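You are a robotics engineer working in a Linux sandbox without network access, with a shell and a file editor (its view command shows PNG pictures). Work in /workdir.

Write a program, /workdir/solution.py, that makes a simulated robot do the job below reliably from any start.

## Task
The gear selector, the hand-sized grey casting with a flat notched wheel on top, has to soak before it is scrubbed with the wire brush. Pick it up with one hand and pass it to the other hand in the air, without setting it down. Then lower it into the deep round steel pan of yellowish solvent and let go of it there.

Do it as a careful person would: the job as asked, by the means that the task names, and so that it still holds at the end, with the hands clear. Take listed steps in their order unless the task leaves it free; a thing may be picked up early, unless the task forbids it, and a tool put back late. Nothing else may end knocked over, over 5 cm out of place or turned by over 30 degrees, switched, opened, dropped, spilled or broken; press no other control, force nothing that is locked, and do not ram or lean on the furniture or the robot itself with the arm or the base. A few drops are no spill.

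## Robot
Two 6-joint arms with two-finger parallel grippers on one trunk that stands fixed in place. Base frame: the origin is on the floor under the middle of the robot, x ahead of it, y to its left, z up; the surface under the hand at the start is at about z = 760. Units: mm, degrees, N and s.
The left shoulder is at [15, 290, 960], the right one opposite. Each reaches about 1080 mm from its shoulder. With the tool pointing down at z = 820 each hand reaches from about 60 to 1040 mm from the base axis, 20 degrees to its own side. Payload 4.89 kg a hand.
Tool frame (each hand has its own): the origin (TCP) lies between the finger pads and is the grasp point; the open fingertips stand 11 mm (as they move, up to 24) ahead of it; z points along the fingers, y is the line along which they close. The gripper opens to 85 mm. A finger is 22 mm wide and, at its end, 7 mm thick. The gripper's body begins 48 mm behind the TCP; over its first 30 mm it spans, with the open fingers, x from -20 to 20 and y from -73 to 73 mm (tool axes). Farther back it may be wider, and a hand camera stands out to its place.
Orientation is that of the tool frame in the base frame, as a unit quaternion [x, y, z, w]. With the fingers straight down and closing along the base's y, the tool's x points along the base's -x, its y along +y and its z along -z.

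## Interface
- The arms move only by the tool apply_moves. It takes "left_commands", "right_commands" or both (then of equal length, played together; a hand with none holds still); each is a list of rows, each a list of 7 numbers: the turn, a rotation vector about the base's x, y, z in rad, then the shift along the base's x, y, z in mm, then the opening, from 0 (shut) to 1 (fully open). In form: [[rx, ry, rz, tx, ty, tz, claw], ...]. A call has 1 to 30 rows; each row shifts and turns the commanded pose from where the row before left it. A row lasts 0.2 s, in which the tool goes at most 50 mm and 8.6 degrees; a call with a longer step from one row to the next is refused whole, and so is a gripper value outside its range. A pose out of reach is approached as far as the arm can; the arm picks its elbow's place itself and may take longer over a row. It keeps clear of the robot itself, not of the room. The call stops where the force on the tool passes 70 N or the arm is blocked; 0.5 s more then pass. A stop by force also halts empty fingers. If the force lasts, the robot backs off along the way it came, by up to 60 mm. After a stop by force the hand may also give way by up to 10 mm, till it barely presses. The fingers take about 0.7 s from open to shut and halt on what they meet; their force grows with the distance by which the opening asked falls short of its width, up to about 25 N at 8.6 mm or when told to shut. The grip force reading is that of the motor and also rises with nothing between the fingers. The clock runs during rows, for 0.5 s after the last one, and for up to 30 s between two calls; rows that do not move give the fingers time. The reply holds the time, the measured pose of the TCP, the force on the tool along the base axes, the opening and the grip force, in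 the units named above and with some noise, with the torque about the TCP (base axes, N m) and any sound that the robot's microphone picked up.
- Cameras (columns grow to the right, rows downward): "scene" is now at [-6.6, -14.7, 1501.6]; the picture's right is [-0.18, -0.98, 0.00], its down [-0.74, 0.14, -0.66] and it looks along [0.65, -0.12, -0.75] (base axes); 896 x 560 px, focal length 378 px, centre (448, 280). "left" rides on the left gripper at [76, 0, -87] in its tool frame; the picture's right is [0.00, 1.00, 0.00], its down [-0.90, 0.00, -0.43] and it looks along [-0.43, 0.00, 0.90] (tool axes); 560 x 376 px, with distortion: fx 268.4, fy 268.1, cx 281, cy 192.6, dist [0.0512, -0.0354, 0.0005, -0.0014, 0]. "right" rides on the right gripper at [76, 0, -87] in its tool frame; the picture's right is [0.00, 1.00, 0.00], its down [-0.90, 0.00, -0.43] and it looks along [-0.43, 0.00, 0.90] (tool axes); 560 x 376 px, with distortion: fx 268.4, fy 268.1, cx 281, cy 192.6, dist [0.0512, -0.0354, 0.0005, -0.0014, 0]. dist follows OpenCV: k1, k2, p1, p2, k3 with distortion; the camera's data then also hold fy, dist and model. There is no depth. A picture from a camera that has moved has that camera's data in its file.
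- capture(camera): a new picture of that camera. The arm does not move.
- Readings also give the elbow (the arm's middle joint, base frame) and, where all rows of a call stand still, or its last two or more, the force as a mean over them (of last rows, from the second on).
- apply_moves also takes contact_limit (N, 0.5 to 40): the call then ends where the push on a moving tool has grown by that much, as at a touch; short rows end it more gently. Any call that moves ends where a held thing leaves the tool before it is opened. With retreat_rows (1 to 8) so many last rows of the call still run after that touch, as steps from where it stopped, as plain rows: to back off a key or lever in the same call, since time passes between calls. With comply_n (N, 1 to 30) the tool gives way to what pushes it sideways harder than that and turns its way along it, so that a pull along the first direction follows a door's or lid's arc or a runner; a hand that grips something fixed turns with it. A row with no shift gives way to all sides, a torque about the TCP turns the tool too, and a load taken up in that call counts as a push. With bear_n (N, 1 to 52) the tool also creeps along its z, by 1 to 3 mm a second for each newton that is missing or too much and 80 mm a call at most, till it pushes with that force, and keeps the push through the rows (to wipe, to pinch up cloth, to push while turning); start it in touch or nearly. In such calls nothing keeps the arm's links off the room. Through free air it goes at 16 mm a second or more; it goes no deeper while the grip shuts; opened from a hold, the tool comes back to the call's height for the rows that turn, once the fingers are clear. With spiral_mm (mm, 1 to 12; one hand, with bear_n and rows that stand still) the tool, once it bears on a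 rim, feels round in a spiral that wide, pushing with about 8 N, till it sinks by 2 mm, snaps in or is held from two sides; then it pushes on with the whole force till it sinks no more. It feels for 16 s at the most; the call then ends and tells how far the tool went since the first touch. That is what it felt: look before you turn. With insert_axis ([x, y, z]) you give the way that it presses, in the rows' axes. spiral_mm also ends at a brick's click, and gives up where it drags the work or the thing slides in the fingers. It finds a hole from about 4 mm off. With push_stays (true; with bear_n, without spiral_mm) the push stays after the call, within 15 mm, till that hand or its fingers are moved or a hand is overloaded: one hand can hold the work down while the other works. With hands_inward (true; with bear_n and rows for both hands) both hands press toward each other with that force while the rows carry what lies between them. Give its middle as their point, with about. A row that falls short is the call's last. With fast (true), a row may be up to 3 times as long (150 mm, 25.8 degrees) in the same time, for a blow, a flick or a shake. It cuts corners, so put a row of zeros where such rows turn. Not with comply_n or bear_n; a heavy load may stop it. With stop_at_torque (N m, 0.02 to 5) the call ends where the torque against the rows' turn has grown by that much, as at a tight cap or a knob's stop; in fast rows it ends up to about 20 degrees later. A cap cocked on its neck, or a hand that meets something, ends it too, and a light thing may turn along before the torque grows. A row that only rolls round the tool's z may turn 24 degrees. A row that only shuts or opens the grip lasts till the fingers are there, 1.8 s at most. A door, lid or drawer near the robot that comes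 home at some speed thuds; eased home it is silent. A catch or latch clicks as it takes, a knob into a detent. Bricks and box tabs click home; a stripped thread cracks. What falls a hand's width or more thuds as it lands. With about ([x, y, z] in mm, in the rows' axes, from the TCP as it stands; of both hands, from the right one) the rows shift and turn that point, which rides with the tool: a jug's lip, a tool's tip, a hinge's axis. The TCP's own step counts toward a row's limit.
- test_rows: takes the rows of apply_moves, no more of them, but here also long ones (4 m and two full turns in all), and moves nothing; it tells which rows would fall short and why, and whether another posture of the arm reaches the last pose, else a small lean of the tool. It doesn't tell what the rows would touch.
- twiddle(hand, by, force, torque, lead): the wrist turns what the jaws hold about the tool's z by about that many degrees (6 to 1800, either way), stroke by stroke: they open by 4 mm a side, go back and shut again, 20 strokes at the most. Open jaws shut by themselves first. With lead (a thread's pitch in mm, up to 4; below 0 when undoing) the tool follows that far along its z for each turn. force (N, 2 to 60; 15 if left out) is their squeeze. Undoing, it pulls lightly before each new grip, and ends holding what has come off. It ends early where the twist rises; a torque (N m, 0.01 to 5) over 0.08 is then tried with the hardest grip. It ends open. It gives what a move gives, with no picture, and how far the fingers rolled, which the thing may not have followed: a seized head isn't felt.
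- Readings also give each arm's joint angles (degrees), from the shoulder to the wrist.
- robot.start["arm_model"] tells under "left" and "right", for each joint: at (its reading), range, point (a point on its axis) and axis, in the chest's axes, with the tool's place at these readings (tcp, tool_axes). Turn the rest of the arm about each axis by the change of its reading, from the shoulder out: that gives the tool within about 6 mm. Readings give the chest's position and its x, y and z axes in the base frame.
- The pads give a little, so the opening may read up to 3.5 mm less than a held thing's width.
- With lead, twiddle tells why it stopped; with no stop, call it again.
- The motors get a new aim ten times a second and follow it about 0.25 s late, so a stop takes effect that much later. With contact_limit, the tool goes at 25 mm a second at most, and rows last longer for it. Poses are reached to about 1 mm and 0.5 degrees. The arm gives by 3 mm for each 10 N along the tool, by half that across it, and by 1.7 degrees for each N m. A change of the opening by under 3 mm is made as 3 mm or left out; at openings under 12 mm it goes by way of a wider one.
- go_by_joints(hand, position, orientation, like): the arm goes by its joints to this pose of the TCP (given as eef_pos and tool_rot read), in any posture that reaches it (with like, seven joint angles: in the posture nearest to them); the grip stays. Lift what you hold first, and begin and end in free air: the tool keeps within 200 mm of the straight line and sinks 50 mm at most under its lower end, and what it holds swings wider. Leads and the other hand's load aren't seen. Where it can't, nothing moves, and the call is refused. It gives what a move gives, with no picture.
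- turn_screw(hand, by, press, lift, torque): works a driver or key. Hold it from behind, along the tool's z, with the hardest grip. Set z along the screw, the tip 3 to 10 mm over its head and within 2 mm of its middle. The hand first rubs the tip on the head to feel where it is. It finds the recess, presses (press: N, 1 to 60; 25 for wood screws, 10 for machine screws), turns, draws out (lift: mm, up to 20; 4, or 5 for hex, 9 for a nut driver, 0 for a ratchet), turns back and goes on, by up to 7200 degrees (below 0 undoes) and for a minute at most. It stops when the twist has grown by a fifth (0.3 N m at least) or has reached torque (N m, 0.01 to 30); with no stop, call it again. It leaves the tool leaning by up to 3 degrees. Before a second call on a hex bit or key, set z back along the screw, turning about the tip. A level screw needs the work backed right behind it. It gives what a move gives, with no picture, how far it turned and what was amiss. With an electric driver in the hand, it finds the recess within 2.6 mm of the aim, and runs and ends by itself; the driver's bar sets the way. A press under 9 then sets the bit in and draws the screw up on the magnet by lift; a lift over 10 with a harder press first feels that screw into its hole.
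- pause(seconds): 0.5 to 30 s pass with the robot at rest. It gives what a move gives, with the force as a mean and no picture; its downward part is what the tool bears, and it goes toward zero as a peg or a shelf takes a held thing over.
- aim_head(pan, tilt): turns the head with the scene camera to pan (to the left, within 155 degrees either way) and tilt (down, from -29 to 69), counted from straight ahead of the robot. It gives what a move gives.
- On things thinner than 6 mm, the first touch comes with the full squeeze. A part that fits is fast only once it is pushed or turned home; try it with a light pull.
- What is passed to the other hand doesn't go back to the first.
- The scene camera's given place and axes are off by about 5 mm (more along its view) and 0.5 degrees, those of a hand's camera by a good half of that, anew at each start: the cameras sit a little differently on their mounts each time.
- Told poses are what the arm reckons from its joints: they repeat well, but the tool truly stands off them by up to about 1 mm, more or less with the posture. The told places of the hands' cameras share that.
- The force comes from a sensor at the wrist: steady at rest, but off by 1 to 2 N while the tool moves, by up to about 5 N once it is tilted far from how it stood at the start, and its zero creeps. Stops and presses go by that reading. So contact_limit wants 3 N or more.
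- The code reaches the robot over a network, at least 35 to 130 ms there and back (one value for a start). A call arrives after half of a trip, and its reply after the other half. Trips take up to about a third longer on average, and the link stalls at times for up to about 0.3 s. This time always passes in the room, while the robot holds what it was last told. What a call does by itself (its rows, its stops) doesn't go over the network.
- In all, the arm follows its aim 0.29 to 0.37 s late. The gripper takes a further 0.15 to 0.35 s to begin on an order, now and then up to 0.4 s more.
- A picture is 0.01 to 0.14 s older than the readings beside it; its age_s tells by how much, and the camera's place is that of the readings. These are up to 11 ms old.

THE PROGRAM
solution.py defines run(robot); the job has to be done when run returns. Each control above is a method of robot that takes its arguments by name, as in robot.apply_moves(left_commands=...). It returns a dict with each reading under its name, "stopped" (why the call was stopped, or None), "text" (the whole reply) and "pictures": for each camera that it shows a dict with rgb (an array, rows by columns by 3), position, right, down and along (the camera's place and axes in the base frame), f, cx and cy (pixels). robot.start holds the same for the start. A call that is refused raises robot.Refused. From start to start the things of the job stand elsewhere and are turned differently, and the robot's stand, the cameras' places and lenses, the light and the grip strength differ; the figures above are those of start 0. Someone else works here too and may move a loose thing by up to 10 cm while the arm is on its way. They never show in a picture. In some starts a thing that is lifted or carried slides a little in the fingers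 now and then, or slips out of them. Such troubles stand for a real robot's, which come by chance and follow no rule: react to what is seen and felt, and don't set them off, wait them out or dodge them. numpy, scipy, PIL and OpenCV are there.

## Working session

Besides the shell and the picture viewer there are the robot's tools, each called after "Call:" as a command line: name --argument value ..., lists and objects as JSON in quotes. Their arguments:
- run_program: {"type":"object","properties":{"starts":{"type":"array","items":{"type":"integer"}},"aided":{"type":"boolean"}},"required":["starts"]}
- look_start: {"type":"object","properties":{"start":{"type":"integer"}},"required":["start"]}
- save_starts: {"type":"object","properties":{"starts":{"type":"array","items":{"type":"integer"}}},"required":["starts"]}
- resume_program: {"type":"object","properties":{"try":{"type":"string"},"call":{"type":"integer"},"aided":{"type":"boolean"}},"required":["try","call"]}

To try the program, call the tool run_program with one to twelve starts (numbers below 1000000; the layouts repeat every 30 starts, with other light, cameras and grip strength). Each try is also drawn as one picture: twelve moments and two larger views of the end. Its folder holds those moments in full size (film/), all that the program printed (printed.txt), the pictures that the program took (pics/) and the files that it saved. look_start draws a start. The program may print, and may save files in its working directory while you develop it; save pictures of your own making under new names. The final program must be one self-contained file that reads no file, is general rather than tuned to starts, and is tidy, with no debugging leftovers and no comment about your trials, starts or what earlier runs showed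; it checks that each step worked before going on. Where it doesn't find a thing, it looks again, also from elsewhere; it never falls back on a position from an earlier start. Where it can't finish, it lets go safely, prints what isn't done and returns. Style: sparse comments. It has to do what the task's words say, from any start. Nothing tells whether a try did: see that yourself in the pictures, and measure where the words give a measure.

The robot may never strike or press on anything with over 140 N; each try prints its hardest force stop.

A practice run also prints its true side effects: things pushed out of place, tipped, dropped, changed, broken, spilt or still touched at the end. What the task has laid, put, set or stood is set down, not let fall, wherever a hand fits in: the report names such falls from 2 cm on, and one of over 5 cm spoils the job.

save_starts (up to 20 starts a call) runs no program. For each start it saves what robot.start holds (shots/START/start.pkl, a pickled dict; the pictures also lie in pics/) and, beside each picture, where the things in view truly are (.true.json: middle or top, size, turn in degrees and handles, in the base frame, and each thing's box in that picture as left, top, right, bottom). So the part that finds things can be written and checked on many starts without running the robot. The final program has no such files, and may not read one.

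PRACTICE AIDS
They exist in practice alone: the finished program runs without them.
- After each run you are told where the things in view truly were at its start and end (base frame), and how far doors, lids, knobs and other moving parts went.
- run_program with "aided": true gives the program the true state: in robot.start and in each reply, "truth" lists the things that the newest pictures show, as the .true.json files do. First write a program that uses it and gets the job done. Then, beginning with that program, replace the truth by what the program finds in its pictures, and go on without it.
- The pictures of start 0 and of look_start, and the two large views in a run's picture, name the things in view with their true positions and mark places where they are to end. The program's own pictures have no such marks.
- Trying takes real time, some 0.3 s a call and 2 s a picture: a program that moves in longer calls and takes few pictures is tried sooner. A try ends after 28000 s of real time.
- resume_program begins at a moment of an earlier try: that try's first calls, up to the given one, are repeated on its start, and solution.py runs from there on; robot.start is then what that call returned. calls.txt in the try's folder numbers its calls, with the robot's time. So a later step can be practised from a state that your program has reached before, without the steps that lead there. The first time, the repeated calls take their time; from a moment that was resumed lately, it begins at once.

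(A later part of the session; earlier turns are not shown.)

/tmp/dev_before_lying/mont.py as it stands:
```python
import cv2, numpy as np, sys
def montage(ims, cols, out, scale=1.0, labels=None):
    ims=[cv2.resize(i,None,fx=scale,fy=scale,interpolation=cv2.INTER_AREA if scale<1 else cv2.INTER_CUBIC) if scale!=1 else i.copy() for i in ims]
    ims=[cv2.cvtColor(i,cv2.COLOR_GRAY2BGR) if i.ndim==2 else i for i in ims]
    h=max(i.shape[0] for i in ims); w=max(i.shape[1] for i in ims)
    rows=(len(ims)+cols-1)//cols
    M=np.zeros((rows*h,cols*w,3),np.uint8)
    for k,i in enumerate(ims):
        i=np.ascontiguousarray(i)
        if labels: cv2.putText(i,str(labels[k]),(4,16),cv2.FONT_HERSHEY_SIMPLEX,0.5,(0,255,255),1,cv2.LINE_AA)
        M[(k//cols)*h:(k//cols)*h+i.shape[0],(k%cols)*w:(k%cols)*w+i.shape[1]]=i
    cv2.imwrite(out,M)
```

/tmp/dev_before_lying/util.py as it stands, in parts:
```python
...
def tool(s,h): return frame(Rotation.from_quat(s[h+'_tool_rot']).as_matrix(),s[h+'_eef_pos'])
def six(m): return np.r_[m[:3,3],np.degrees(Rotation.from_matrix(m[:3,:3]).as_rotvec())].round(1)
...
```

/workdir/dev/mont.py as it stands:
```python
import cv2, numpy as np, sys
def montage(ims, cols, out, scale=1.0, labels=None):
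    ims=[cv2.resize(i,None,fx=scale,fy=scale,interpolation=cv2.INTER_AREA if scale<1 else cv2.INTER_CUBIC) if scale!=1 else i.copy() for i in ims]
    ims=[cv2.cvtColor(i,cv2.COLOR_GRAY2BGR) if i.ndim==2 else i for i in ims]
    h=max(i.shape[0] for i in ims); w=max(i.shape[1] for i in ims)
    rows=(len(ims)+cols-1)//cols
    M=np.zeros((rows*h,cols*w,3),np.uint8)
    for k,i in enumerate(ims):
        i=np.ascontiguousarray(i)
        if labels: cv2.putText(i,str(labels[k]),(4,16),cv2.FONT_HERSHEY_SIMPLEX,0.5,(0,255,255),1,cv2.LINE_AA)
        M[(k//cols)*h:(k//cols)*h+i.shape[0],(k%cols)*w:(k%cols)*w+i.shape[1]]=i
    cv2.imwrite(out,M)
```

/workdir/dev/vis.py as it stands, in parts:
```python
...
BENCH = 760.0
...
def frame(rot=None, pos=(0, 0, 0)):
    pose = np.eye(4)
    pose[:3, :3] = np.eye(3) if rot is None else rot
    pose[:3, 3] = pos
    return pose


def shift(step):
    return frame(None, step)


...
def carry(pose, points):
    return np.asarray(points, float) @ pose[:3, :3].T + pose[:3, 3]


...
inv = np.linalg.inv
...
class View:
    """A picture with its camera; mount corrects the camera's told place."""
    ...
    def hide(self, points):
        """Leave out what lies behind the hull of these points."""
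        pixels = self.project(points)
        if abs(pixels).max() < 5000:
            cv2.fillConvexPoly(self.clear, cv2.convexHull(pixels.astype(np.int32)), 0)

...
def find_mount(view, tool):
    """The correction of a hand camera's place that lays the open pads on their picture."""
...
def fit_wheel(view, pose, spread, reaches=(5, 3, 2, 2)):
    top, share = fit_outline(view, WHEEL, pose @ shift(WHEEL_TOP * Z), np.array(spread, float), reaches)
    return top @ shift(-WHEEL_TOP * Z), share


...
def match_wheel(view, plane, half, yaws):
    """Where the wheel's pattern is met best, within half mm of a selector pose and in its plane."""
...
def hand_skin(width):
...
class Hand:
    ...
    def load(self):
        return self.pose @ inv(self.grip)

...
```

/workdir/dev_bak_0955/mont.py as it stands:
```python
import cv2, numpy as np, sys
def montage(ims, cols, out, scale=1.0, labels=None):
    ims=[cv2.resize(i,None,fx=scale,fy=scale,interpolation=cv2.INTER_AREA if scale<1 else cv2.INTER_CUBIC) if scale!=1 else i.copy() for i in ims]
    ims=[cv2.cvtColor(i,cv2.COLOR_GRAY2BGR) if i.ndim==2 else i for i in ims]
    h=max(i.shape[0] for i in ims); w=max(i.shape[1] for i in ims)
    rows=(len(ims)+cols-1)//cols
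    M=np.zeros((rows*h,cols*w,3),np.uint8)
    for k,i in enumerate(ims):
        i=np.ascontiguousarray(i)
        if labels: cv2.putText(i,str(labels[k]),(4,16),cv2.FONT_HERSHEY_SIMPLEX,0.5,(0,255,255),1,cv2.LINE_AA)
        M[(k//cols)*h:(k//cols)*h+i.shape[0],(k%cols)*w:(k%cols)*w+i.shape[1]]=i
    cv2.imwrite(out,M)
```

View /workdir/view/a.png

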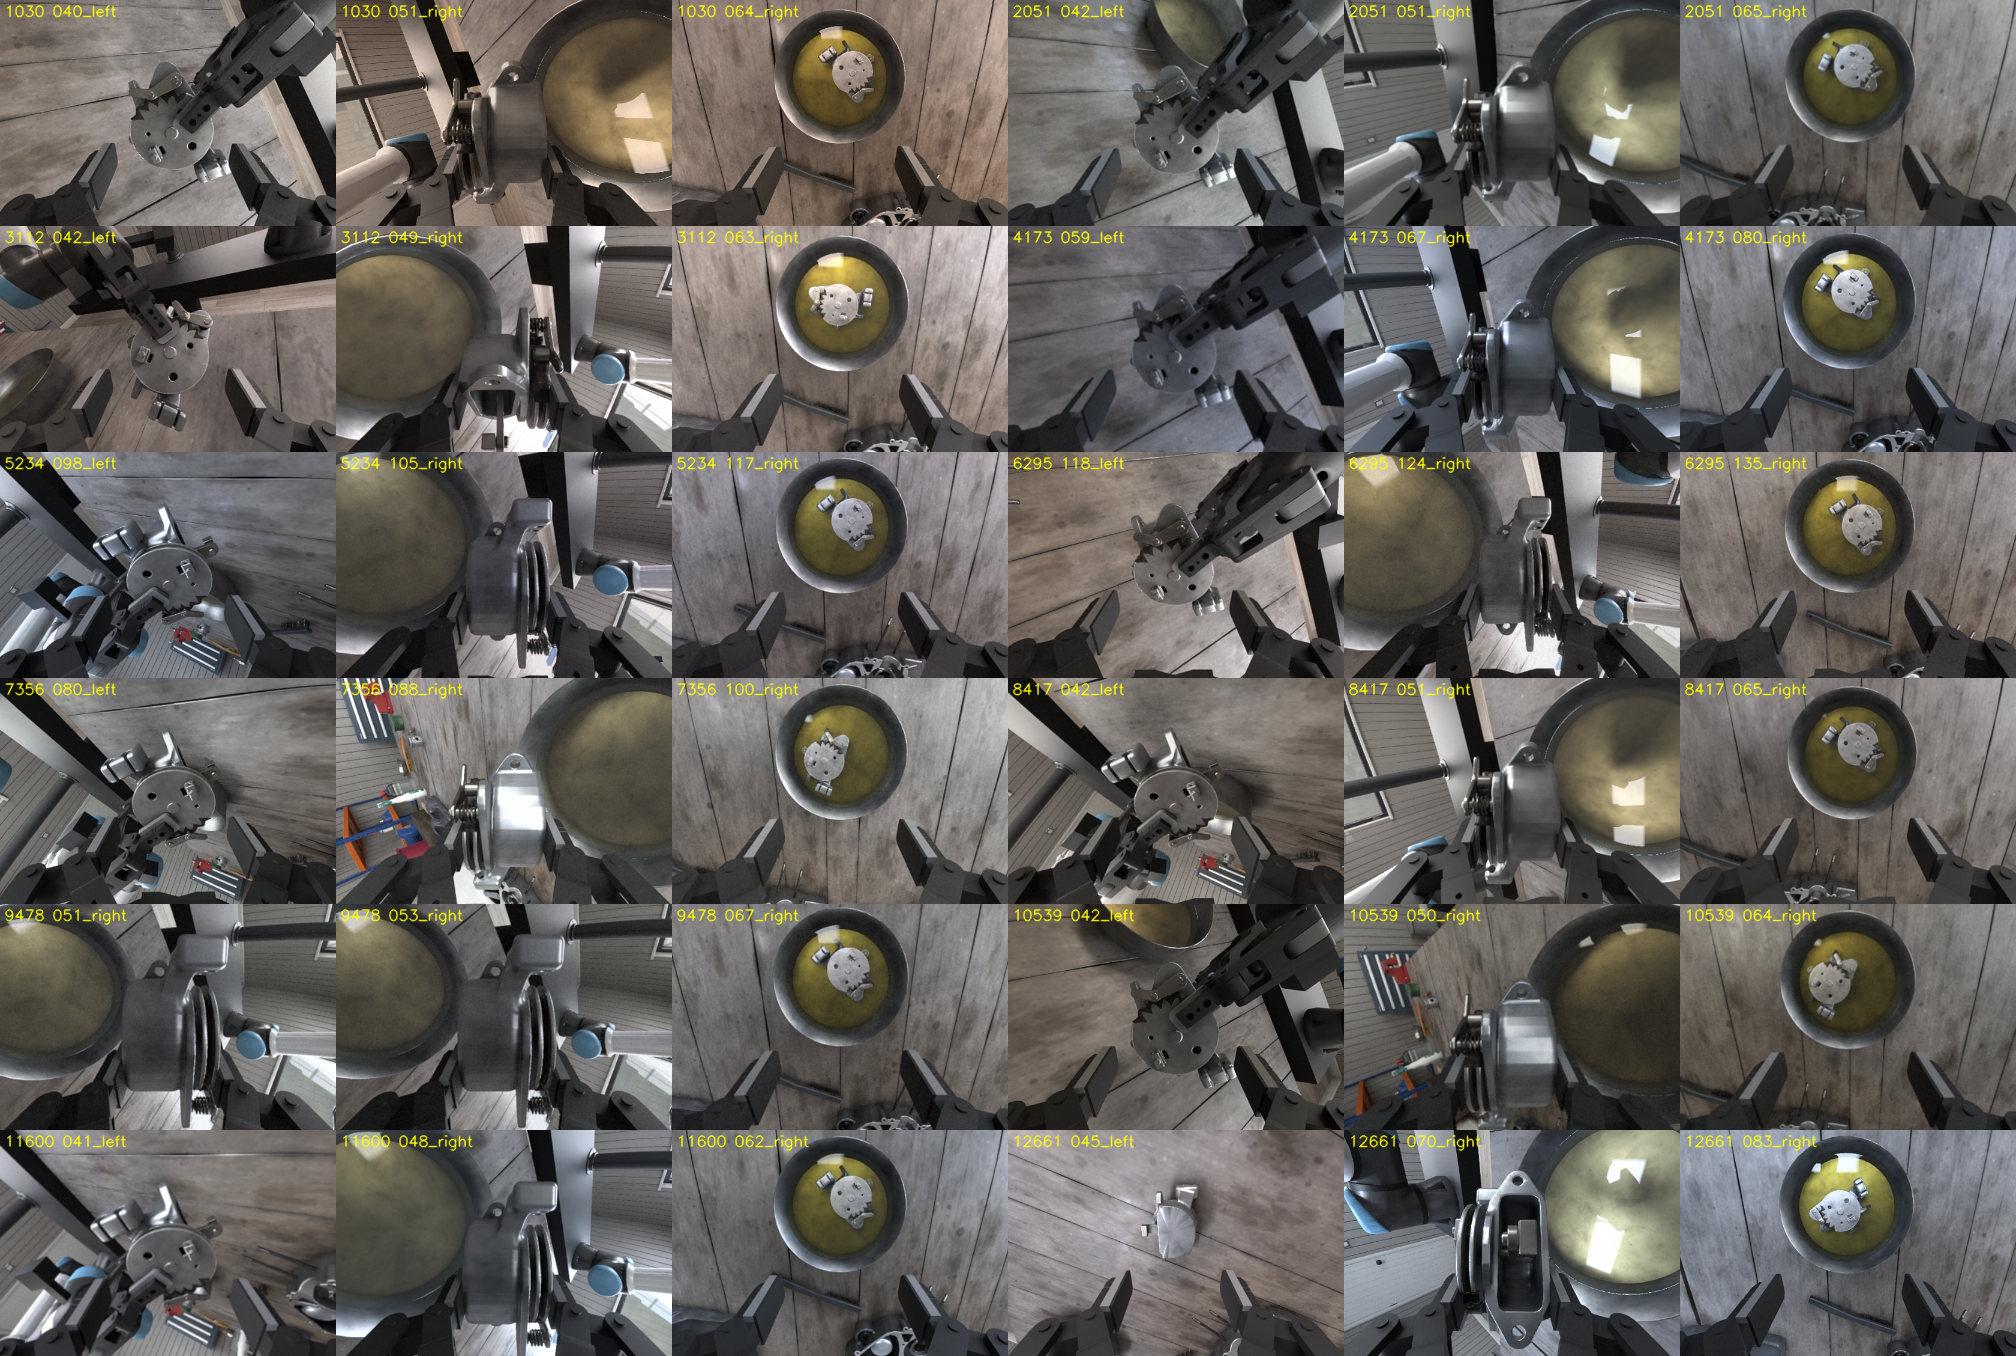

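View /workdir/runs/023_start6295/film.png

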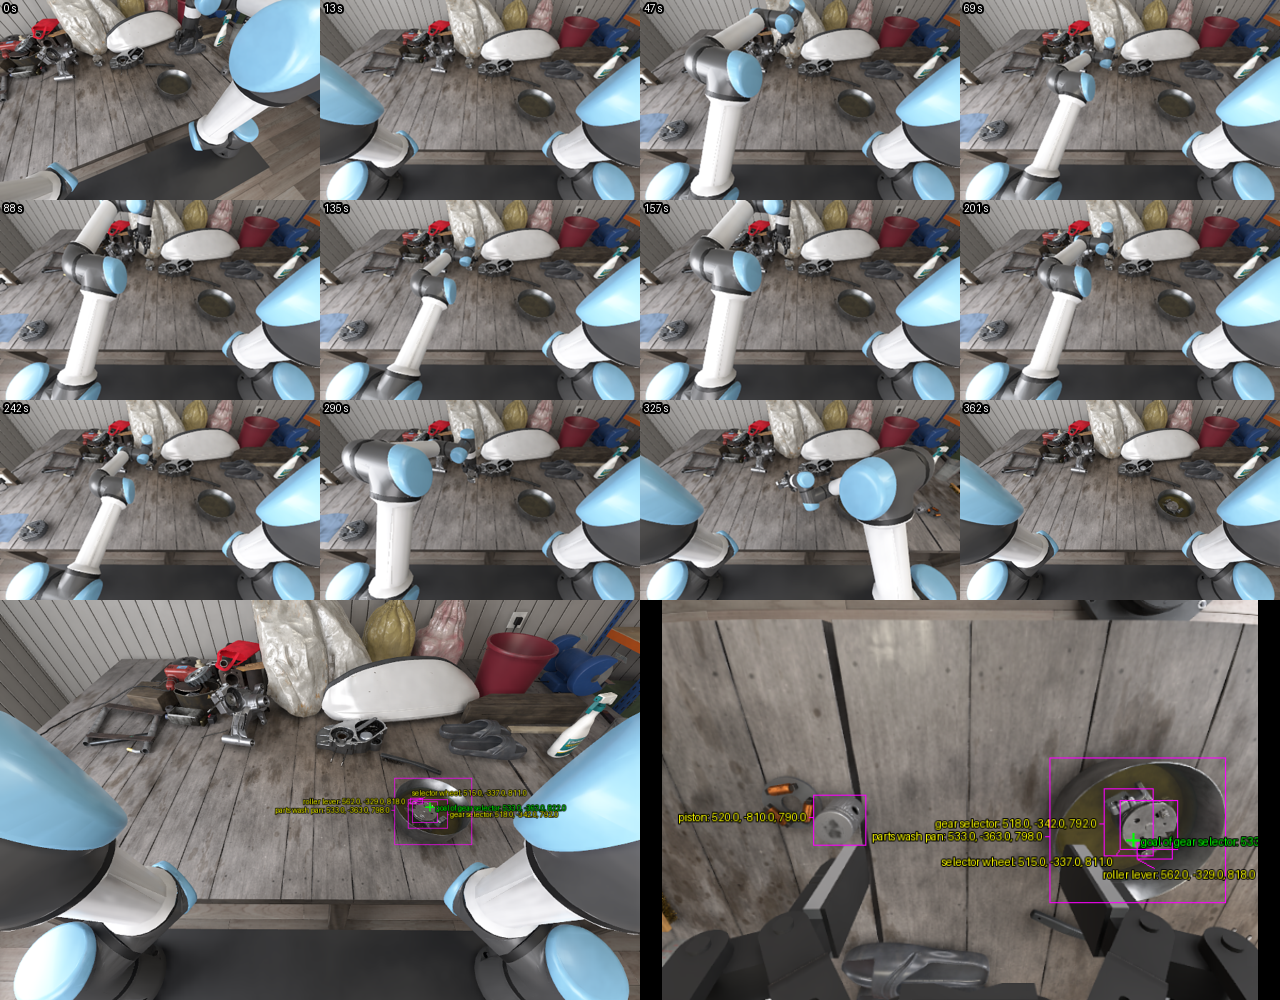

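Call:
run_program --starts '[30000,41012,52024,63035,74047,85058,96072,107083,118095,129106,140118,151129]'

```text
start 30000: the program ran to its end; ended at 124 s after 47 calls; force stops 0; side effects: none; picture: runs/024_start30000/film.png
truly, at the start (base frame, mm): gear selector middle [820.0, 148.0, 788.0], turned -163.0 degrees; parts wash pan middle [567.0, -186.0, 798.0], turned 168.0 degrees; selector wheel middle [819.0, 153.0, 807.0], turned to 0.0 degrees (shut -36.0, open 36.0); wire brush middle [794.0, -314.0, 775.0], turned 68.0 degrees; roller lever middle [866.0, 148.0, 814.0], turned to 0.1 degrees (shut 0.0, open 18.0)
truly, at the end (base frame, mm): gear selector middle [553.0, -173.0, 792.0], turned -147.0 degrees; parts wash pan middle [567.0, -186.0, 798.0], turned 168.0 degrees; piston middle [520.0, -760.0, 790.0], turned -60.0 degrees; stator plate middle [505.0, -845.0, 770.0], turned -80.0 degrees
truly, parts that move: selector wheel turns from -36 (shut) to 36 (open) degrees: 0 at the start, 0 to 0 on the way, 0 at the end; roller lever turns from 0 (shut) to 18 (open) degrees: 0.1 at the start, 0.1 to 0.1 on the way, 0.1 at the end; lever roller turns from 0 (shut) to 360 (open) degrees: -0.1 at the start, -0.1 to 0.1 on the way, -0 at the end

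start 41012: the program ran to its end; ended at 235 s after 81 calls; force stops 0; side effects: none; picture: runs/024_start41012/film.png
truly, at the start (base frame, mm): gear selector middle [974.0, 55.0, 788.0], turned 130.0 degrees; parts wash pan middle [485.0, -116.0, 798.0], turned 42.0 degrees; wire brush middle [744.0, -414.0, 775.0], turned 68.0 degrees; domed hub cap middle [883.0, -246.0, 798.0], turned -90.0 degrees
truly, at the end (base frame, mm): gear selector middle [476.0, -128.0, 792.0], turned 118.0 degrees; parts wash pan middle [485.0, -116.0, 798.0], turned 42.0 degrees; piston middle [470.0, -860.0, 790.0], turned -60.0 degrees
truly, parts that move: selector wheel turns from -36 (shut) to 36 (open) degrees: 0 at the start, 0 to 0.2 on the way, 0 at the end; roller lever turns from 0 (shut) to 18 (open) degrees: 0.1 at the start, 0.1 to 0.3 on the way, 0.1 at the end; lever roller turns from 0 (shut) to 360 (open) degrees: -1 at the start, -1 to 0.8 on the way, 0.8 at the end
Trouble: the selector slipped out of the left hand
Trouble: the selector slipped out of the left hand

start 52024: the program ran to its end; ended at 125 s after 48 calls; force stops 0; side effects: none; picture: runs/024_start52024/film.png
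truly, at the start (base frame, mm): gear selector middle [819.0, 147.0, 788.0], turned 41.0 degrees; parts wash pan middle [521.0, -129.0, 798.0], turned -54.0 degrees; roller lever middle [777.0, 129.0, 814.0], turned to 0.1 degrees (shut 0.0, open 18.0); selector wheel middle [822.0, 143.0, 807.0], turned to 0.0 degrees (shut -36.0, open 36.0)
truly, at the end (base frame, mm): gear selector middle [502.0, -154.0, 792.0], turned -46.0 degrees; parts wash pan middle [521.0, -129.0, 798.0], turned -54.0 degrees; piston middle [520.0, -810.0, 790.0], turned -60.0 degrees; stator plate middle [505.0, -895.0, 770.0], turned -80.0 degrees
truly, parts that move: roller lever turns from 0 (shut) to 18 (open) degrees: 0.1 at the start, 0.1 to 0.1 on the way, 0.1 at the end; selector wheel turns from -36 (shut) to 36 (open) degrees: 0 at the start, 0 to 0 on the way, 0 at the end; lever roller turns from 0 (shut) to 360 (open) degrees: -2.6 at the start, -2.6 to -2.5 on the way, -2.6 at the end

start 63035: the program ran to its end; ended at 124 s after 48 calls; force stops 0; side effects: none; picture: runs/024_start63035/film.png
truly, at the start (base frame, mm): gear selector middle [805.0, 78.0, 788.0], turned 144.0 degrees; parts wash pan middle [539.0, -69.0, 798.0], turned 151.0 degrees
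truly, at the end (base frame, mm): gear selector middle [511.0, -62.0, 792.0], turned -128.0 degrees; parts wash pan middle [539.0, -69.0, 798.0], turned 151.0 degrees; piston middle [520.0, -860.0, 790.0], turned -60.0 degrees
truly, parts that move: roller lever turns from 0 (shut) to 18 (open) degrees: 0.1 at the start, 0.1 to 0.1 on the way, 0.1 at the end; selector wheel turns from -36 (shut) to 36 (open) degrees: 0 at the start, 0 to 0.1 on the way, 0 at the end

start 74047: the program ran to its end; ended at 176 s after 65 calls; force stops 0; side effects: none; picture: runs/024_start74047/film.png
truly, at the start (base frame, mm): gear selector middle [1021.0, 193.0, 788.0], turned 161.0 degrees; parts wash pan middle [567.0, 90.0, 798.0], turned 43.0 degrees
truly, at the end (base frame, mm): gear selector middle [603.0, 99.0, 792.0], turned 90.0 degrees; parts wash pan middle [567.0, 90.0, 798.0], turned 43.0 degrees; piston middle [520.0, -760.0, 790.0], turned -60.0 degrees; stator plate middle [505.0, -845.0, 770.0], turned -80.0 degrees
truly, parts that move: selector wheel turns from -36 (shut) to 36 (open) degrees: 0 at the start, 0 to 0 on the way, 0 at the end; roller lever turns from 0 (shut) to 18 (open) degrees: 0.1 at the start, 0.1 to 0.1 on the way, 0.1 at the end; lever roller turns from 0 (shut) to 360 (open) degrees: -0.1 at the start, -0.2 to -0.1 on the way, -0.1 at the end
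Trouble: the selector slipped out of the left hand

start 85058: the program ran to its end; ended at 171 s after 65 calls; force stops 0; side effects: none; picture: runs/024_start85058/film.png
truly, at the start (base frame, mm): gear selector middle [908.0, 106.0, 788.0], turned -75.0 degrees; parts wash pan middle [453.0, -131.0, 798.0], turned -25.0 degrees; wire brush middle [744.0, -364.0, 775.0], turned 68.0 degrees
truly, at the end (base frame, mm): gear selector middle [430.0, -141.0, 792.0], turned -67.0 degrees; parts wash pan middle [453.0, -131.0, 798.0], turned -25.0 degrees; piston middle [470.0, -810.0, 790.0], turned -60.0 degrees; stator plate middle [455.0, -895.0, 770.0], turned -80.0 degrees
truly, parts that move: roller lever turns from 0 (shut) to 18 (open) degrees: 0.1 at the start, 0 to 0.1 on the way, 0.1 at the end; selector wheel turns from -36 (shut) to 36 (open) degrees: 0 at the start, 0 to 0 on the way, 0 at the end; lever roller turns from 0 (shut) to 360 (open) degrees: -0.4 at the start, -0.5 to -0.4 on the way, -0.5 at the end
Trouble: the selector slipped out of the left hand

start 96072: the program ran to its end; ended at 126 s after 47 calls; force stops 0; side effects: none; picture: runs/024_start96072/film.png
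truly, at the start (base frame, mm): gear selector middle [834.0, 95.0, 788.0], turned -154.0 degrees; parts wash pan middle [626.0, -295.0, 798.0], turned 176.0 degrees
truly, at the end (base frame, mm): gear selector middle [598.0, -276.0, 792.0], turned -153.0 degrees; parts wash pan middle [626.0, -295.0, 798.0], turned 175.0 degrees; piston middle [570.0, -810.0, 790.0], turned -60.0 degrees
truly, parts that move: selector wheel turns from -36 (shut) to 36 (open) degrees: 0 at the start, 0 to 0.3 on the way, 0 at the end; roller lever turns from 0 (shut) to 18 (open) degrees: 0.1 at the start, 0.1 to 0.5 on the way, 0.1 at the end

start 107083: the program ran to its end; ended at 1085 s after 342 calls; force stops 0; side effects: none; picture: runs/024_start107083/film.png
truly, at the start (base frame, mm): gear selector middle [952.0, 118.0, 788.0], turned -72.0 degrees; parts wash pan middle [544.0, -353.0, 798.0], turned 124.0 degrees; spark plug middle [350.0, 750.0, 810.0], turned -70.0 degrees; cylinder head middle [350.0, 750.0, 782.0], turned -70.0 degrees
truly, at the end (base frame, mm): gear selector middle [713.0, 406.0, 795.0], turned 35.0 degrees; parts wash pan middle [544.0, -353.0, 798.0], turned 124.0 degrees; piston middle [520.0, -810.0, 790.0], turned -60.0 degrees; stator plate middle [505.0, -895.0, 770.0], turned -80.0 degrees
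truly, parts that move: roller lever turns from 0 (shut) to 18 (open) degrees: 0.1 at the start, 0.1 to 0.1 on the way, 0.1 at the end; selector wheel turns from -36 (shut) to 36 (open) degrees: 0 at the start, 0 to 0 on the way, 0 at the end; lever roller turns from 0 (shut) to 360 (open) degrees: 0.1 at the start, -2.4 to 59.7 on the way, 59.7 at the end
Trouble: the selector slipped out of the left hand
Trouble: the selector slipped out of the left hand
Trouble: the selector slipped out of the right hand
Trouble: the selector is no longer where it was
Trouble: the selector is no longer where it was
Trouble: the selector is no longer where it was
Trouble: the selector is no longer where it was
Trouble: the selector is no longer where it was
Trouble: the selector is no longer where it was
Trouble: the selector is no longer where it was
Trouble: the selector is no longer where it was
Trouble: the selector is no longer where it was
Trouble: the selector is no longer where it was
Trouble: the selector is no longer where it was
Not done: lowering it into the pan, getting the hands clear of it

start 118095: the program ran to its end; ended at 118 s after 47 calls; force stops 0; side effects: none; picture: runs/024_start118095/film.png
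truly, at the start (base frame, mm): gear selector middle [975.0, 49.0, 788.0], turned -178.0 degrees; parts wash pan middle [453.0, -290.0, 798.0], turned 27.0 degrees; wire brush middle [744.0, -414.0, 775.0], turned 68.0 degrees; spark plug middle [300.0, 700.0, 810.0], turned -70.0 degrees; cylinder head middle [300.0, 700.0, 782.0], turned -70.0 degrees
truly, at the end (base frame, mm): gear selector middle [421.0, -285.0, 792.0], turned -124.0 degrees; parts wash pan middle [453.0, -290.0, 798.0], turned 27.0 degrees; piston middle [470.0, -860.0, 790.0], turned -60.0 degrees; selector wheel middle [417.0, -281.0, 811.0], turned to 0.0 degrees (shut -36.0, open 36.0)
truly, parts that move: selector wheel turns from -36 (shut) to 36 (open) degrees: 0 at the start, 0 to 0 on the way, 0 at the end; roller lever turns from 0 (shut) to 18 (open) degrees: 0.1 at the start, 0.1 to 0.1 on the way, 0.1 at the end

start 129106: the program ran to its end; ended at 196 s after 76 calls; force stops 0; side effects: none; picture: runs/024_start129106/film.png
truly, at the start (base frame, mm): gear selector middle [876.0, 91.0, 788.0], turned 28.0 degrees; parts wash pan middle [609.0, -188.0, 798.0], turned -29.0 degrees; wire brush middle [844.0, -414.0, 775.0], turned 68.0 degrees; roller lever middle [832.0, 83.0, 814.0], turned to 0.1 degrees (shut 0.0, open 18.0); lever roller middle [841.0, 70.0, 811.0], turned to 0.1 degrees (shut 0.0, open 360.0); selector wheel middle [879.0, 86.0, 807.0], turned to 0.0 degrees (shut -36.0, open 36.0)
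truly, at the end (base frame, mm): gear selector middle [582.0, -172.0, 792.0], turned -137.0 degrees; parts wash pan middle [609.0, -188.0, 798.0], turned -29.0 degrees; piston middle [570.0, -860.0, 790.0], turned -60.0 degrees
truly, parts that move: roller lever turns from 0 (shut) to 18 (open) degrees: 0.1 at the start, 0.1 to 0.1 on the way, 0.1 at the end; lever roller turns from 0 (shut) to 360 (open) degrees: 0.1 at the start, -0.1 to 0.3 on the way, -0.1 at the end; selector wheel turns from -36 (shut) to 36 (open) degrees: 0 at the start, 0 to 0 on the way, 0 at the end
Trouble: the selector slipped out of the left hand
Trouble: the selector slipped out of the left hand

start 140118: the program ran to its end; ended at 360 s after 106 calls; force stops 0; side effects: none; picture: runs/024_start140118/film.png
truly, at the start (base frame, mm): gear selector middle [983.0, 105.0, 788.0], turned -73.0 degrees; parts wash pan middle [576.0, -24.0, 798.0], turned 162.0 degrees
truly, at the end (base frame, mm): gear selector middle [983.0, 105.0, 788.0], turned -73.0 degrees; parts wash pan middle [576.0, -24.0, 798.0], turned 162.0 degrees; piston middle [520.0, -810.0, 790.0], turned -60.0 degrees; stator plate middle [505.0, -895.0, 770.0], turned -80.0 degrees
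truly, parts that move: roller lever turns from 0 (shut) to 18 (open) degrees: 0.1 at the start, 0.1 to 0.1 on the way, 0.1 at the end; selector wheel turns from -36 (shut) to 36 (open) degrees: 0 at the start, 0 to 0 on the way, 0 at the end
Trouble: the selector is no longer where it was
Trouble: the selector is no longer where it was
Trouble: the selector is no longer where it was
Trouble: the selector is no longer where it was
Trouble: the selector is no longer where it was
Trouble: the selector is no longer where it was
Trouble: the selector is no longer where it was
Trouble: the selector is no longer where it was
Trouble: the selector is no longer where it was
Trouble: the selector is no longer where it was
Trouble: the selector is no longer where it was
Trouble: the selector is no longer where it was
Trouble: the selector is no longer where it was
Trouble: the selector is no longer where it was
Not done: passing the selector, lowering it into the pan, getting the hands clear of it

start 151129: the program ran to its end; ended at 592 s after 216 calls; force stops 0; side effects: none; picture: runs/024_start151129/film.png
truly, at the start (base frame, mm): gear selector middle [824.0, 80.0, 788.0], turned -4.0 degrees; parts wash pan middle [520.0, -342.0, 798.0], turned 70.0 degrees; roller lever middle [782.0, 96.0, 814.0], turned to 0.1 degrees (shut 0.0, open 18.0); wire brush middle [744.0, -364.0, 775.0], turned 68.0 degrees; selector wheel middle [824.0, 74.0, 807.0], turned to 0.0 degrees (shut -36.0, open 36.0)
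truly, at the end (base frame, mm): gear selector middle [758.0, -73.0, 811.0], turned 166.0 degrees; parts wash pan middle [520.0, -342.0, 798.0], turned 70.0 degrees; piston middle [470.0, -810.0, 790.0], turned -60.0 degrees; stator plate middle [455.0, -895.0, 770.0], turned -80.0 degrees
truly, parts that move: roller lever turns from 0 (shut) to 18 (open) degrees: 0.1 at the start, 0.1 to 0.1 on the way, 0.1 at the end; selector wheel turns from -36 (shut) to 36 (open) degrees: 0 at the start, 0 to 0 on the way, 0 at the end
Trouble: the selector slipped out of the left hand
Trouble: the selector slipped out of the right hand
Trouble: the selector is no longer where it was
Trouble: the selector is no longer where it was
Trouble: the selector is no longer where it was
Trouble: the selector is no longer where it was
Trouble: the selector is no longer where it was
Trouble: the selector is no longer where it was
Trouble: the selector is no longer where it was
Trouble: the selector is no longer where it was
Trouble: the selector is no longer where it was
Trouble: the selector is no longer where it was
Trouble: the selector is no longer where it was
Trouble: the selector is no longer where it was
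Not done: lowering it into the pan, getting the hands clear of it
```

Call:
run_program --starts '[162141,173153,184164,195176,206187,217199]'

```text
start 162141: the program ran to its end; ended at 126 s after 46 calls; force stops 0; side effects: none; picture: runs/025_start162141/film.png
truly, at the start (base frame, mm): gear selector middle [926.0, 120.0, 788.0], turned 56.0 degrees; parts wash pan middle [576.0, -13.0, 798.0], turned -118.0 degrees; wire brush middle [794.0, -364.0, 775.0], turned 68.0 degrees; roller lever middle [891.0, 92.0, 814.0], turned to 0.1 degrees (shut 0.0, open 18.0)
truly, at the end (base frame, mm): gear selector middle [605.0, -10.0, 792.0], turned 91.0 degrees; parts wash pan middle [576.0, -13.0, 798.0], turned -118.0 degrees; cylinder head middle [350.0, 750.0, 782.0], turned -70.0 degrees; piston middle [520.0, -810.0, 790.0], turned -60.0 degrees; stator plate middle [505.0, -895.0, 770.0], turned -80.0 degrees
truly, parts that move: roller lever turns from 0 (shut) to 18 (open) degrees: 0.1 at the start, 0.1 to 0.1 on the way, 0.1 at the end; selector wheel turns from -36 (shut) to 36 (open) degrees: 0 at the start, 0 to 0 on the way, 0 at the end; lever roller turns from 0 (shut) to 360 (open) degrees: 0.1 at the start, -3.9 to 0.3 on the way, -3.9 at the end

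start 173153: the program ran to its end; ended at 121 s after 47 calls; force stops 0; side effects: none; picture: runs/025_start173153/film.png
truly, at the start (base frame, mm): gear selector middle [890.0, 104.0, 788.0], turned -167.0 degrees; parts wash pan middle [635.0, -372.0, 798.0], turned 90.0 degrees; wire brush middle [844.0, -414.0, 775.0], turned 68.0 degrees
truly, at the end (base frame, mm): gear selector middle [613.0, -349.0, 792.0], turned -162.0 degrees; parts wash pan middle [635.0, -372.0, 798.0], turned 90.0 degrees; piston middle [570.0, -860.0, 790.0], turned -60.0 degrees
truly, parts that move: selector wheel turns from -36 (shut) to 36 (open) degrees: 0 at the start, 0 to 0.1 on the way, 0 at the end; roller lever turns from 0 (shut) to 18 (open) degrees: 0.1 at the start, 0.1 to 0.1 on the way, 0.1 at the end; lever roller turns from 0 (shut) to 360 (open) degrees: -0.2 at the start, -0.2 to -0.1 on the way, -0.1 at the end

start 184164: the program ran to its end; ended at 125 s after 48 calls; force stops 0; side effects: none; picture: runs/025_start184164/film.png
truly, at the start (base frame, mm): gear selector middle [833.0, 92.0, 788.0], turned 23.0 degrees; parts wash pan middle [477.0, -212.0, 798.0], turned -153.0 degrees; roller lever middle [788.0, 88.0, 814.0], turned to 0.1 degrees (shut 0.0, open 18.0); wire brush middle [744.0, -414.0, 775.0], turned 68.0 degrees; selector wheel middle [835.0, 87.0, 807.0], turned to 0.0 degrees (shut -36.0, open 36.0)
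truly, at the end (base frame, mm): gear selector middle [450.0, -234.0, 792.0], turned -79.0 degrees; parts wash pan middle [477.0, -212.0, 798.0], turned -153.0 degrees; piston middle [470.0, -860.0, 790.0], turned -60.0 degrees
truly, parts that move: roller lever turns from 0 (shut) to 18 (open) degrees: 0.1 at the start, 0.1 to 0.1 on the way, 0.1 at the end; selector wheel turns from -36 (shut) to 36 (open) degrees: 0 at the start, 0 to 0 on the way, 0 at the end; lever roller turns from 0 (shut) to 360 (open) degrees: 0.4 at the start, 0.1 to 0.4 on the way, 0.1 at the end

start 195176: the program ran to its end; ended at 133 s after 48 calls; force stops 0; side effects: none; picture: runs/025_start195176/film.png
truly, at the start (base frame, mm): gear selector middle [887.0, 144.0, 788.0], turned -26.0 degrees; parts wash pan middle [540.0, -248.0, 798.0], turned -139.0 degrees; wire brush middle [794.0, -364.0, 775.0], turned 68.0 degrees; roller lever middle [854.0, 175.0, 814.0], turned to 0.1 degrees (shut 0.0, open 18.0)
truly, at the end (base frame, mm): gear selector middle [513.0, -232.0, 792.0], turned -144.0 degrees; parts wash pan middle [540.0, -248.0, 798.0], turned -139.0 degrees; piston middle [520.0, -810.0, 790.0], turned -60.0 degrees; stator plate middle [505.0, -895.0, 770.0], turned -80.0 degrees
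truly, parts that move: roller lever turns from 0 (shut) to 18 (open) degrees: 0.1 at the start, 0.1 to 0.1 on the way, 0.1 at the end; selector wheel turns from -36 (shut) to 36 (open) degrees: 0 at the start, 0 to 0 on the way, 0 at the end; lever roller turns from 0 (shut) to 360 (open) degrees: 0.1 at the start, -1.1 to 0.3 on the way, -1.1 at the end

start 206187: the program ran to its end; ended at 122 s after 46 calls; force stops 0; side effects: none; picture: runs/025_start206187/film.png
truly, at the start (base frame, mm): gear selector middle [965.0, 211.0, 788.0], turned -17.0 degrees; parts wash pan middle [615.0, 87.0, 798.0], turned 131.0 degrees
truly, at the end (base frame, mm): gear selector middle [646.0, 91.0, 792.0], turned 91.0 degrees; parts wash pan middle [615.0, 87.0, 798.0], turned 131.0 degrees; piston middle [570.0, -760.0, 790.0], turned -60.0 degrees; stator plate middle [555.0, -845.0, 770.0], turned -80.0 degrees
truly, parts that move: roller lever turns from 0 (shut) to 18 (open) degrees: 0.1 at the start, 0.1 to 0.1 on the way, 0.1 at the end; selector wheel turns from -36 (shut) to 36 (open) degrees: 0 at the start, 0 to 0 on the way, 0 at the end; lever roller turns from 0 (shut) to 360 (open) degrees: 0.1 at the start, 0.1 to 0.4 on the way, 0.1 at the end

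start 217199: the program ran to its end; ended at 148 s after 60 calls; force stops 0; side effects: none; picture: runs/025_start217199/film.png
truly, at the start (base frame, mm): gear selector middle [936.0, 162.0, 788.0], turned 12.0 degrees; parts wash pan middle [628.0, 39.0, 798.0], turned 44.0 degrees
truly, at the end (base frame, mm): gear selector middle [658.0, 45.0, 792.0], turned 94.0 degrees; parts wash pan middle [628.0, 39.0, 798.0], turned 44.0 degrees; cylinder head middle [400.0, 750.0, 782.0], turned -70.0 degrees; piston middle [570.0, -810.0, 790.0], turned -60.0 degrees
truly, parts that move: roller lever turns from 0 (shut) to 18 (open) degrees: 0.1 at the start, 0.1 to 0.1 on the way, 0.1 at the end; selector wheel turns from -36 (shut) to 36 (open) degrees: 0 at the start, 0 to 0 on the way, 0 at the end; lever roller turns from 0 (shut) to 360 (open) degrees: 0.1 at the start, 0.1 to 0.4 on the way, 0.2 at the end
Trouble: the selector slipped out of the left hand
```

```bash
cd /workdir && for r in 024_start140118 024_start107083 024_start151129; do echo $r; ls runs/$r/pics/*.png | xargs -n1 basename | tr '\n' ' '; echo; done; cat runs/024_start140118/pics/0{12,16}_left.json; cat > /tmp/v.py <<'E'
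import sys,glob,os;sys.path.insert(0,'/workdir/dev')
from mont import montage
import cv2
ims=[];lab=[]
for d,n in (('024_start140118',3),('024_start107083',3),('024_start151129',3)):
    f=sorted(x for x in glob.glob('/workdir/runs/'+d+'/pics/*.png'))
    for x in f[-n:]:
        im=cv2.imread(x);ims.append(im);lab.append(d.split('start')[1]+' '+os.path.basename(x)[:-4])
montage(ims,3,'/workdir/view/a.png',1.0,lab)
E
python /tmp/v.py
```

```text
024_start140118
000_left.png 000_right.png 000_scene.png 005_scene.png 008_right.png 013_left.png 018_left.png 023_left.png 028_left.png 033_left.png 038_left.png 044_left.png 049_left.png 055_left.png 059_left.png 064_left.png 068_left.png 073_left.png 077_left.png 082_left.png 086_left.png 090_left.png 094_left.png 099_left.png 103_left.png 108_left.png 112_left.png 116_left.png 120_left.png 125_left.png 128_left.png 133_left.png 136_left.png 
024_start107083
000_left.png 000_right.png 000_scene.png 005_scene.png 007_right.png 012_left.png 017_left.png 019_left.png 024_left.png 034_left.png 039_left.png 041_left.png 046_left.png 057_left.png 062_left.png 064_left.png 069_left.png 079_left.png 086_left.png 098_right.png 101_right.png 103_right.png 106_right.png 108_right.png 111_right.png 113_right.png 117_left.png 119_left.png 127_right.png 132_right.png 135_right.png 138_left.png 142_right.png 146_left.png 148_left.png 155_right.png 161_right.png 163_right.png 167_left.png 170_right.png 174_left.png 176_left.png 183_right.png 188_right.png 190_right.png 194_left.png 197_right.png 201_left.png 203_left.png 210_right.png 215_right.png 217_right.png 221_left.png 224_right.png 227_left.png 230_left.png 236_right.png 242_right.png 244_right.png 247_left.png 251_right.png 254_left.png 256_left.png 263_right.png 268_right.png 270_right.png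 273_left.png 277_right.png 280_left.png 282_left.png 289_right.png 294_right.png 296_right.png 299_left.png 303_right.png 306_left.png 308_left.png 315_right.png 320_right.png 322_right.png 325_left.png 328_right.png 332_left.png 334_left.png 340_right.png 345_right.png 347_right.png 351_left.png 354_right.png 357_left.png 359_left.png 366_right.png 371_right.png 373_right.png 376_left.png 379_right.png 383_left.png 385_left.png 391_right.png 
024_start151129
000_left.png 000_right.png 000_scene.png 005_scene.png 007_right.png 012_left.png 016_left.png 018_left.png 023_left.png 033_left.png 037_left.png 039_left.png 044_left.png 054_left.png 061_left.png 075_right.png 077_right.png 080_right.png 085_right.png 092_right.png 094_right.png 100_right.png 109_right.png 111_right.png 117_right.png 125_right.png 128_right.png 132_right.png 139_right.png 141_right.png 147_right.png 155_right.png 158_right.png 164_right.png 171_right.png 174_right.png 179_right.png 187_right.png 189_right.png 194_right.png 199_right.png 202_right.png 207_right.png 215_right.png 217_right.png 223_right.png 230_right.png 232_right.png 238_right.png 245_right.png 248_right.png 252_right.png cat: runs/024_start140118/pics/012_left.json: No such file or directory
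cat: runs/024_start140118/pics/016_left.json: No such file or directory
```

View /workdir/view/a.png

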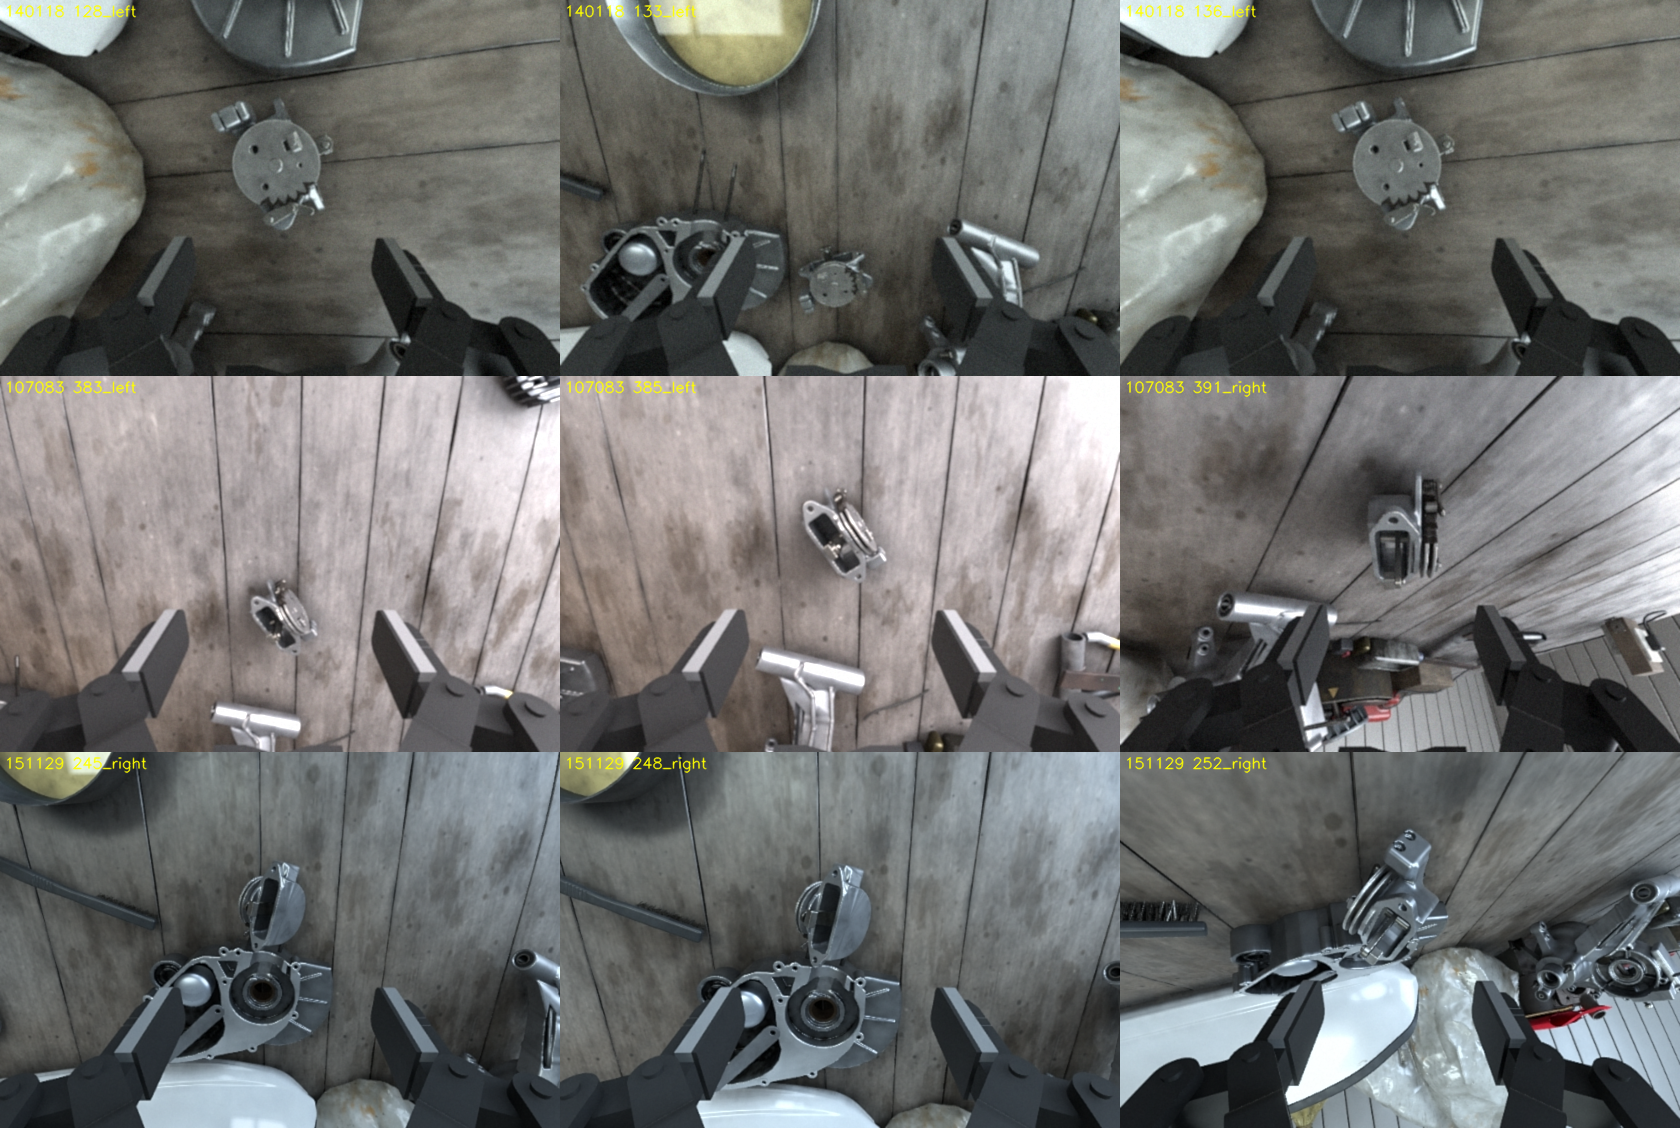

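```bash
cd /workdir && cat runs/024_start140118/pics/018_left.json; echo; cat runs/024_start140118/pics/000_left.json; cat > dev/pic.py <<'E'
import sys;sys.path.insert(0,'/workdir/dev')
from util import *
import glob,os
CAM=frame(Rotation.from_matrix(np.array([[0,1,0],[-0.90,0,-0.43],[-0.43,0,0.90]]).T).as_matrix(),(76,0,-87))
def picture(run,name):
    p=json.load(open(f'/workdir/runs/{run}/pics/{name}.json'));p['rgb']=cv2.imread(f'/workdir/runs/{run}/pics/{name}.png')[...,::-1];return p
E
cat dev/model.py | head -5; python - <<'E'
import sys;sys.path.insert(0,'/workdir/dev')
from util import *
s=pickle.load(open('/workdir/shots/0/start.pkl','rb'))
print((inv(tool(s,'left'))@View(s['pictures']['left']).pose).round(4))
s=pickle.load(open('/workdir/shots/5/start.pkl','rb'))
print((inv(tool(s,'right'))@View(s['pictures']['right']).pose).round(4))
E
```

```text
{"position": [935.3, 74.2, 1028.6], "right": [-0.9854, 0.04, -0.1653], "down": [-0.0049, 0.9649, 0.2625], "along": [0.17, 0.2596, -0.9507], "f": 268.4, "cx": 281.0, "cy": 192.6, "fy": 268.1, "dist": [0.0512, -0.0354, 0.0005, -0.0014, 0], "model": "radial", "age_s": 0.026}
{"position": [493.8, 289.1, 1161.8], "right": [-0.0, 1.0, 0.0004], "down": [0.9024, -0.0001, 0.4308], "along": [0.4308, 0.0004, -0.9024], "f": 268.4, "cx": 281.0, "cy": 192.6, "fy": 268.1, "dist": [0.0512, -0.0354, 0.0005, -0.0014, 0], "model": "radial", "age_s": 0.029}import numpy as np
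from base import *
def links(w):
    """(y0,z0,y1,z1,r,x0,x1) capsules in the tool's y-z plane, drawn out along x"""
    h=w/2; py=h+7.5; pz=-77.5+np.sqrt(57.5**2-(py-13.2)**2)
[[ -0.0003  -0.9024  -0.431   76.4   ]
 [  1.      -0.      -0.0006   0.6   ]
 [  0.0005  -0.431    0.9024 -85.7   ]
 [  0.       0.       0.       1.    ]]
[[  0.0011  -0.9021  -0.4316  75.6   ]
 [  1.       0.0013   0.      -0.3   ]
 [  0.0005  -0.4316   0.9021 -87.7   ]
 [  0.       0.       0.       1.    ]]
```

```bash
cd /workdir && cat > dev/pic.py <<'E'
import sys;sys.path.insert(0,'/workdir/dev')
from util import *
import glob,os
CAM=frame(Rotation.from_matrix(np.array([[0,1,0],[-0.9023,0,-0.4312],[-0.4312,0,0.9023]]).T).as_matrix(),(76,0,-87))
def picture(run,name):
    p=json.load(open(f'/workdir/runs/{run}/pics/{name}.json'));p['rgb']=np.ascontiguousarray(cv2.imread(f'/workdir/runs/{run}/pics/{name}.png')[...,::-1]);return p
@__import__('functools').cache
def mount(run,h):
    p=picture(run,'000_'+h);v=View(p);return find_mount(v,v.pose@inv(CAM))
def view(run,name,hide=True,width=85):
    p=picture(run,name);T=View(p).pose@inv(CAM);m,sh=mount(run,name.split('_')[1]);v=View(p,m if sh>0.8 else None)
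    if hide:
        skin=hand_skin(width)
        for side in (-1,1): v.hide(carry(T,skin[(side*skin[:,1]>20)&(skin[:,2]>-70)]))
    return v,T
def names(run): return [os.path.basename(x)[:-4] for x in sorted(glob.glob(f'/workdir/runs/{run}/pics/*.png'))]
E
cat > /tmp/t5.py <<'E'
from pic import *
run='024_start140118';print(six(mount(run,'left')[0]),mount(run,'left')[1])
fl=lambda p:BENCH
part=None
for n in names(run)[5:13]:
    v,T=view(run,n,hide=T is None if False else False)
    near=T[:3,3]+60*X if T[2,3]>1000 else part[:3,3];half=330 if T[2,3]>1000 else 130
    guess,match=match_wheel(v,shift((near[0],near[1],BENCH)),half,range(0,360,6))
    pose,share=fit_wheel(v,guess,(9,9,0.4,0.1,0.1,20))
    print(n,T[:3,3].round(),'match %.2f share %.2f'%(match,share),six(guess),six(pose))
    if T[2,3]>1000: part=pose
E
PYTHONPATH=dev python /tmp/t5.py
```

```text
Traceback (most recent call last):
  File "/tmp/t5.py", line 1, in <module>
    from pic import *
  File "/workdir/dev/pic.py", line 2, in <module>
    from util import *
  File "/workdir/dev/util.py", line 3, in <module>
    from vis import *
  File "/workdir/dev/vis.py", line 4, in <module>
    import cv2
ModuleNotFoundError: No module named 'cv2'
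```

```bash
cd /workdir && sed -i '1s/.*/import sys;sys.path.insert(0,"\/workdir\/dev")\nfrom pic import */' /tmp/t5.py && python /tmp/t5.py
```

```text
[-1.3 -2.4 -7.4 -0.2 -0.  -0.2] 0.9634146094322205
013_left [ 780.  151. 1075.] match 0.63 share 0.87 [977.9 106.7 760.    0.    0.  -72. ] [977.7 106.6 760.1   0.   -0.  -73.5]
018_left [954. 133. 931.] match 0.62 share 0.95 [979.7 105.6 760.    0.    0.  -72. ] [980.1 106.2 759.8  -0.    0.  -73.2]
023_left [ 778.  120. 1074.] match 0.59 share 0.86 [977.5 105.6 760.    0.    0.  -72. ] [977.5 106.  760.1   0.   -0.  -73.4]
028_left [954. 132. 931.] match 0.62 share 0.93 [980.5 105.  760.    0.    0.  -72. ] [980.5 105.9 759.8  -0.    0.  -73.2]
033_left [ 777.  118. 1074.] match 0.59 share 0.86 [978.2 106.3 760.    0.    0.  -72. ] [977.8 106.2 760.1   0.   -0.  -73.8]
038_left [953. 145. 926.] match 0.61 share 0.88 [980.8 105.2 760.    0.    0.  -72. ] [980.7 106.1 759.7   0.    0.  -73.1]
044_left [ 777.  119. 1075.] match 0.61 share 0.86 [977.7 105.7 760.    0.    0.  -72. ] [977.7 106.1 760.1   0.   -0.  -73.5]
049_left [952. 145. 926.] match 0.63 share 0.86 [980.7 105.1 760.    0.    0.  -72. ] [980.6 105.9 759.7   0.    0.  -73.1]
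```

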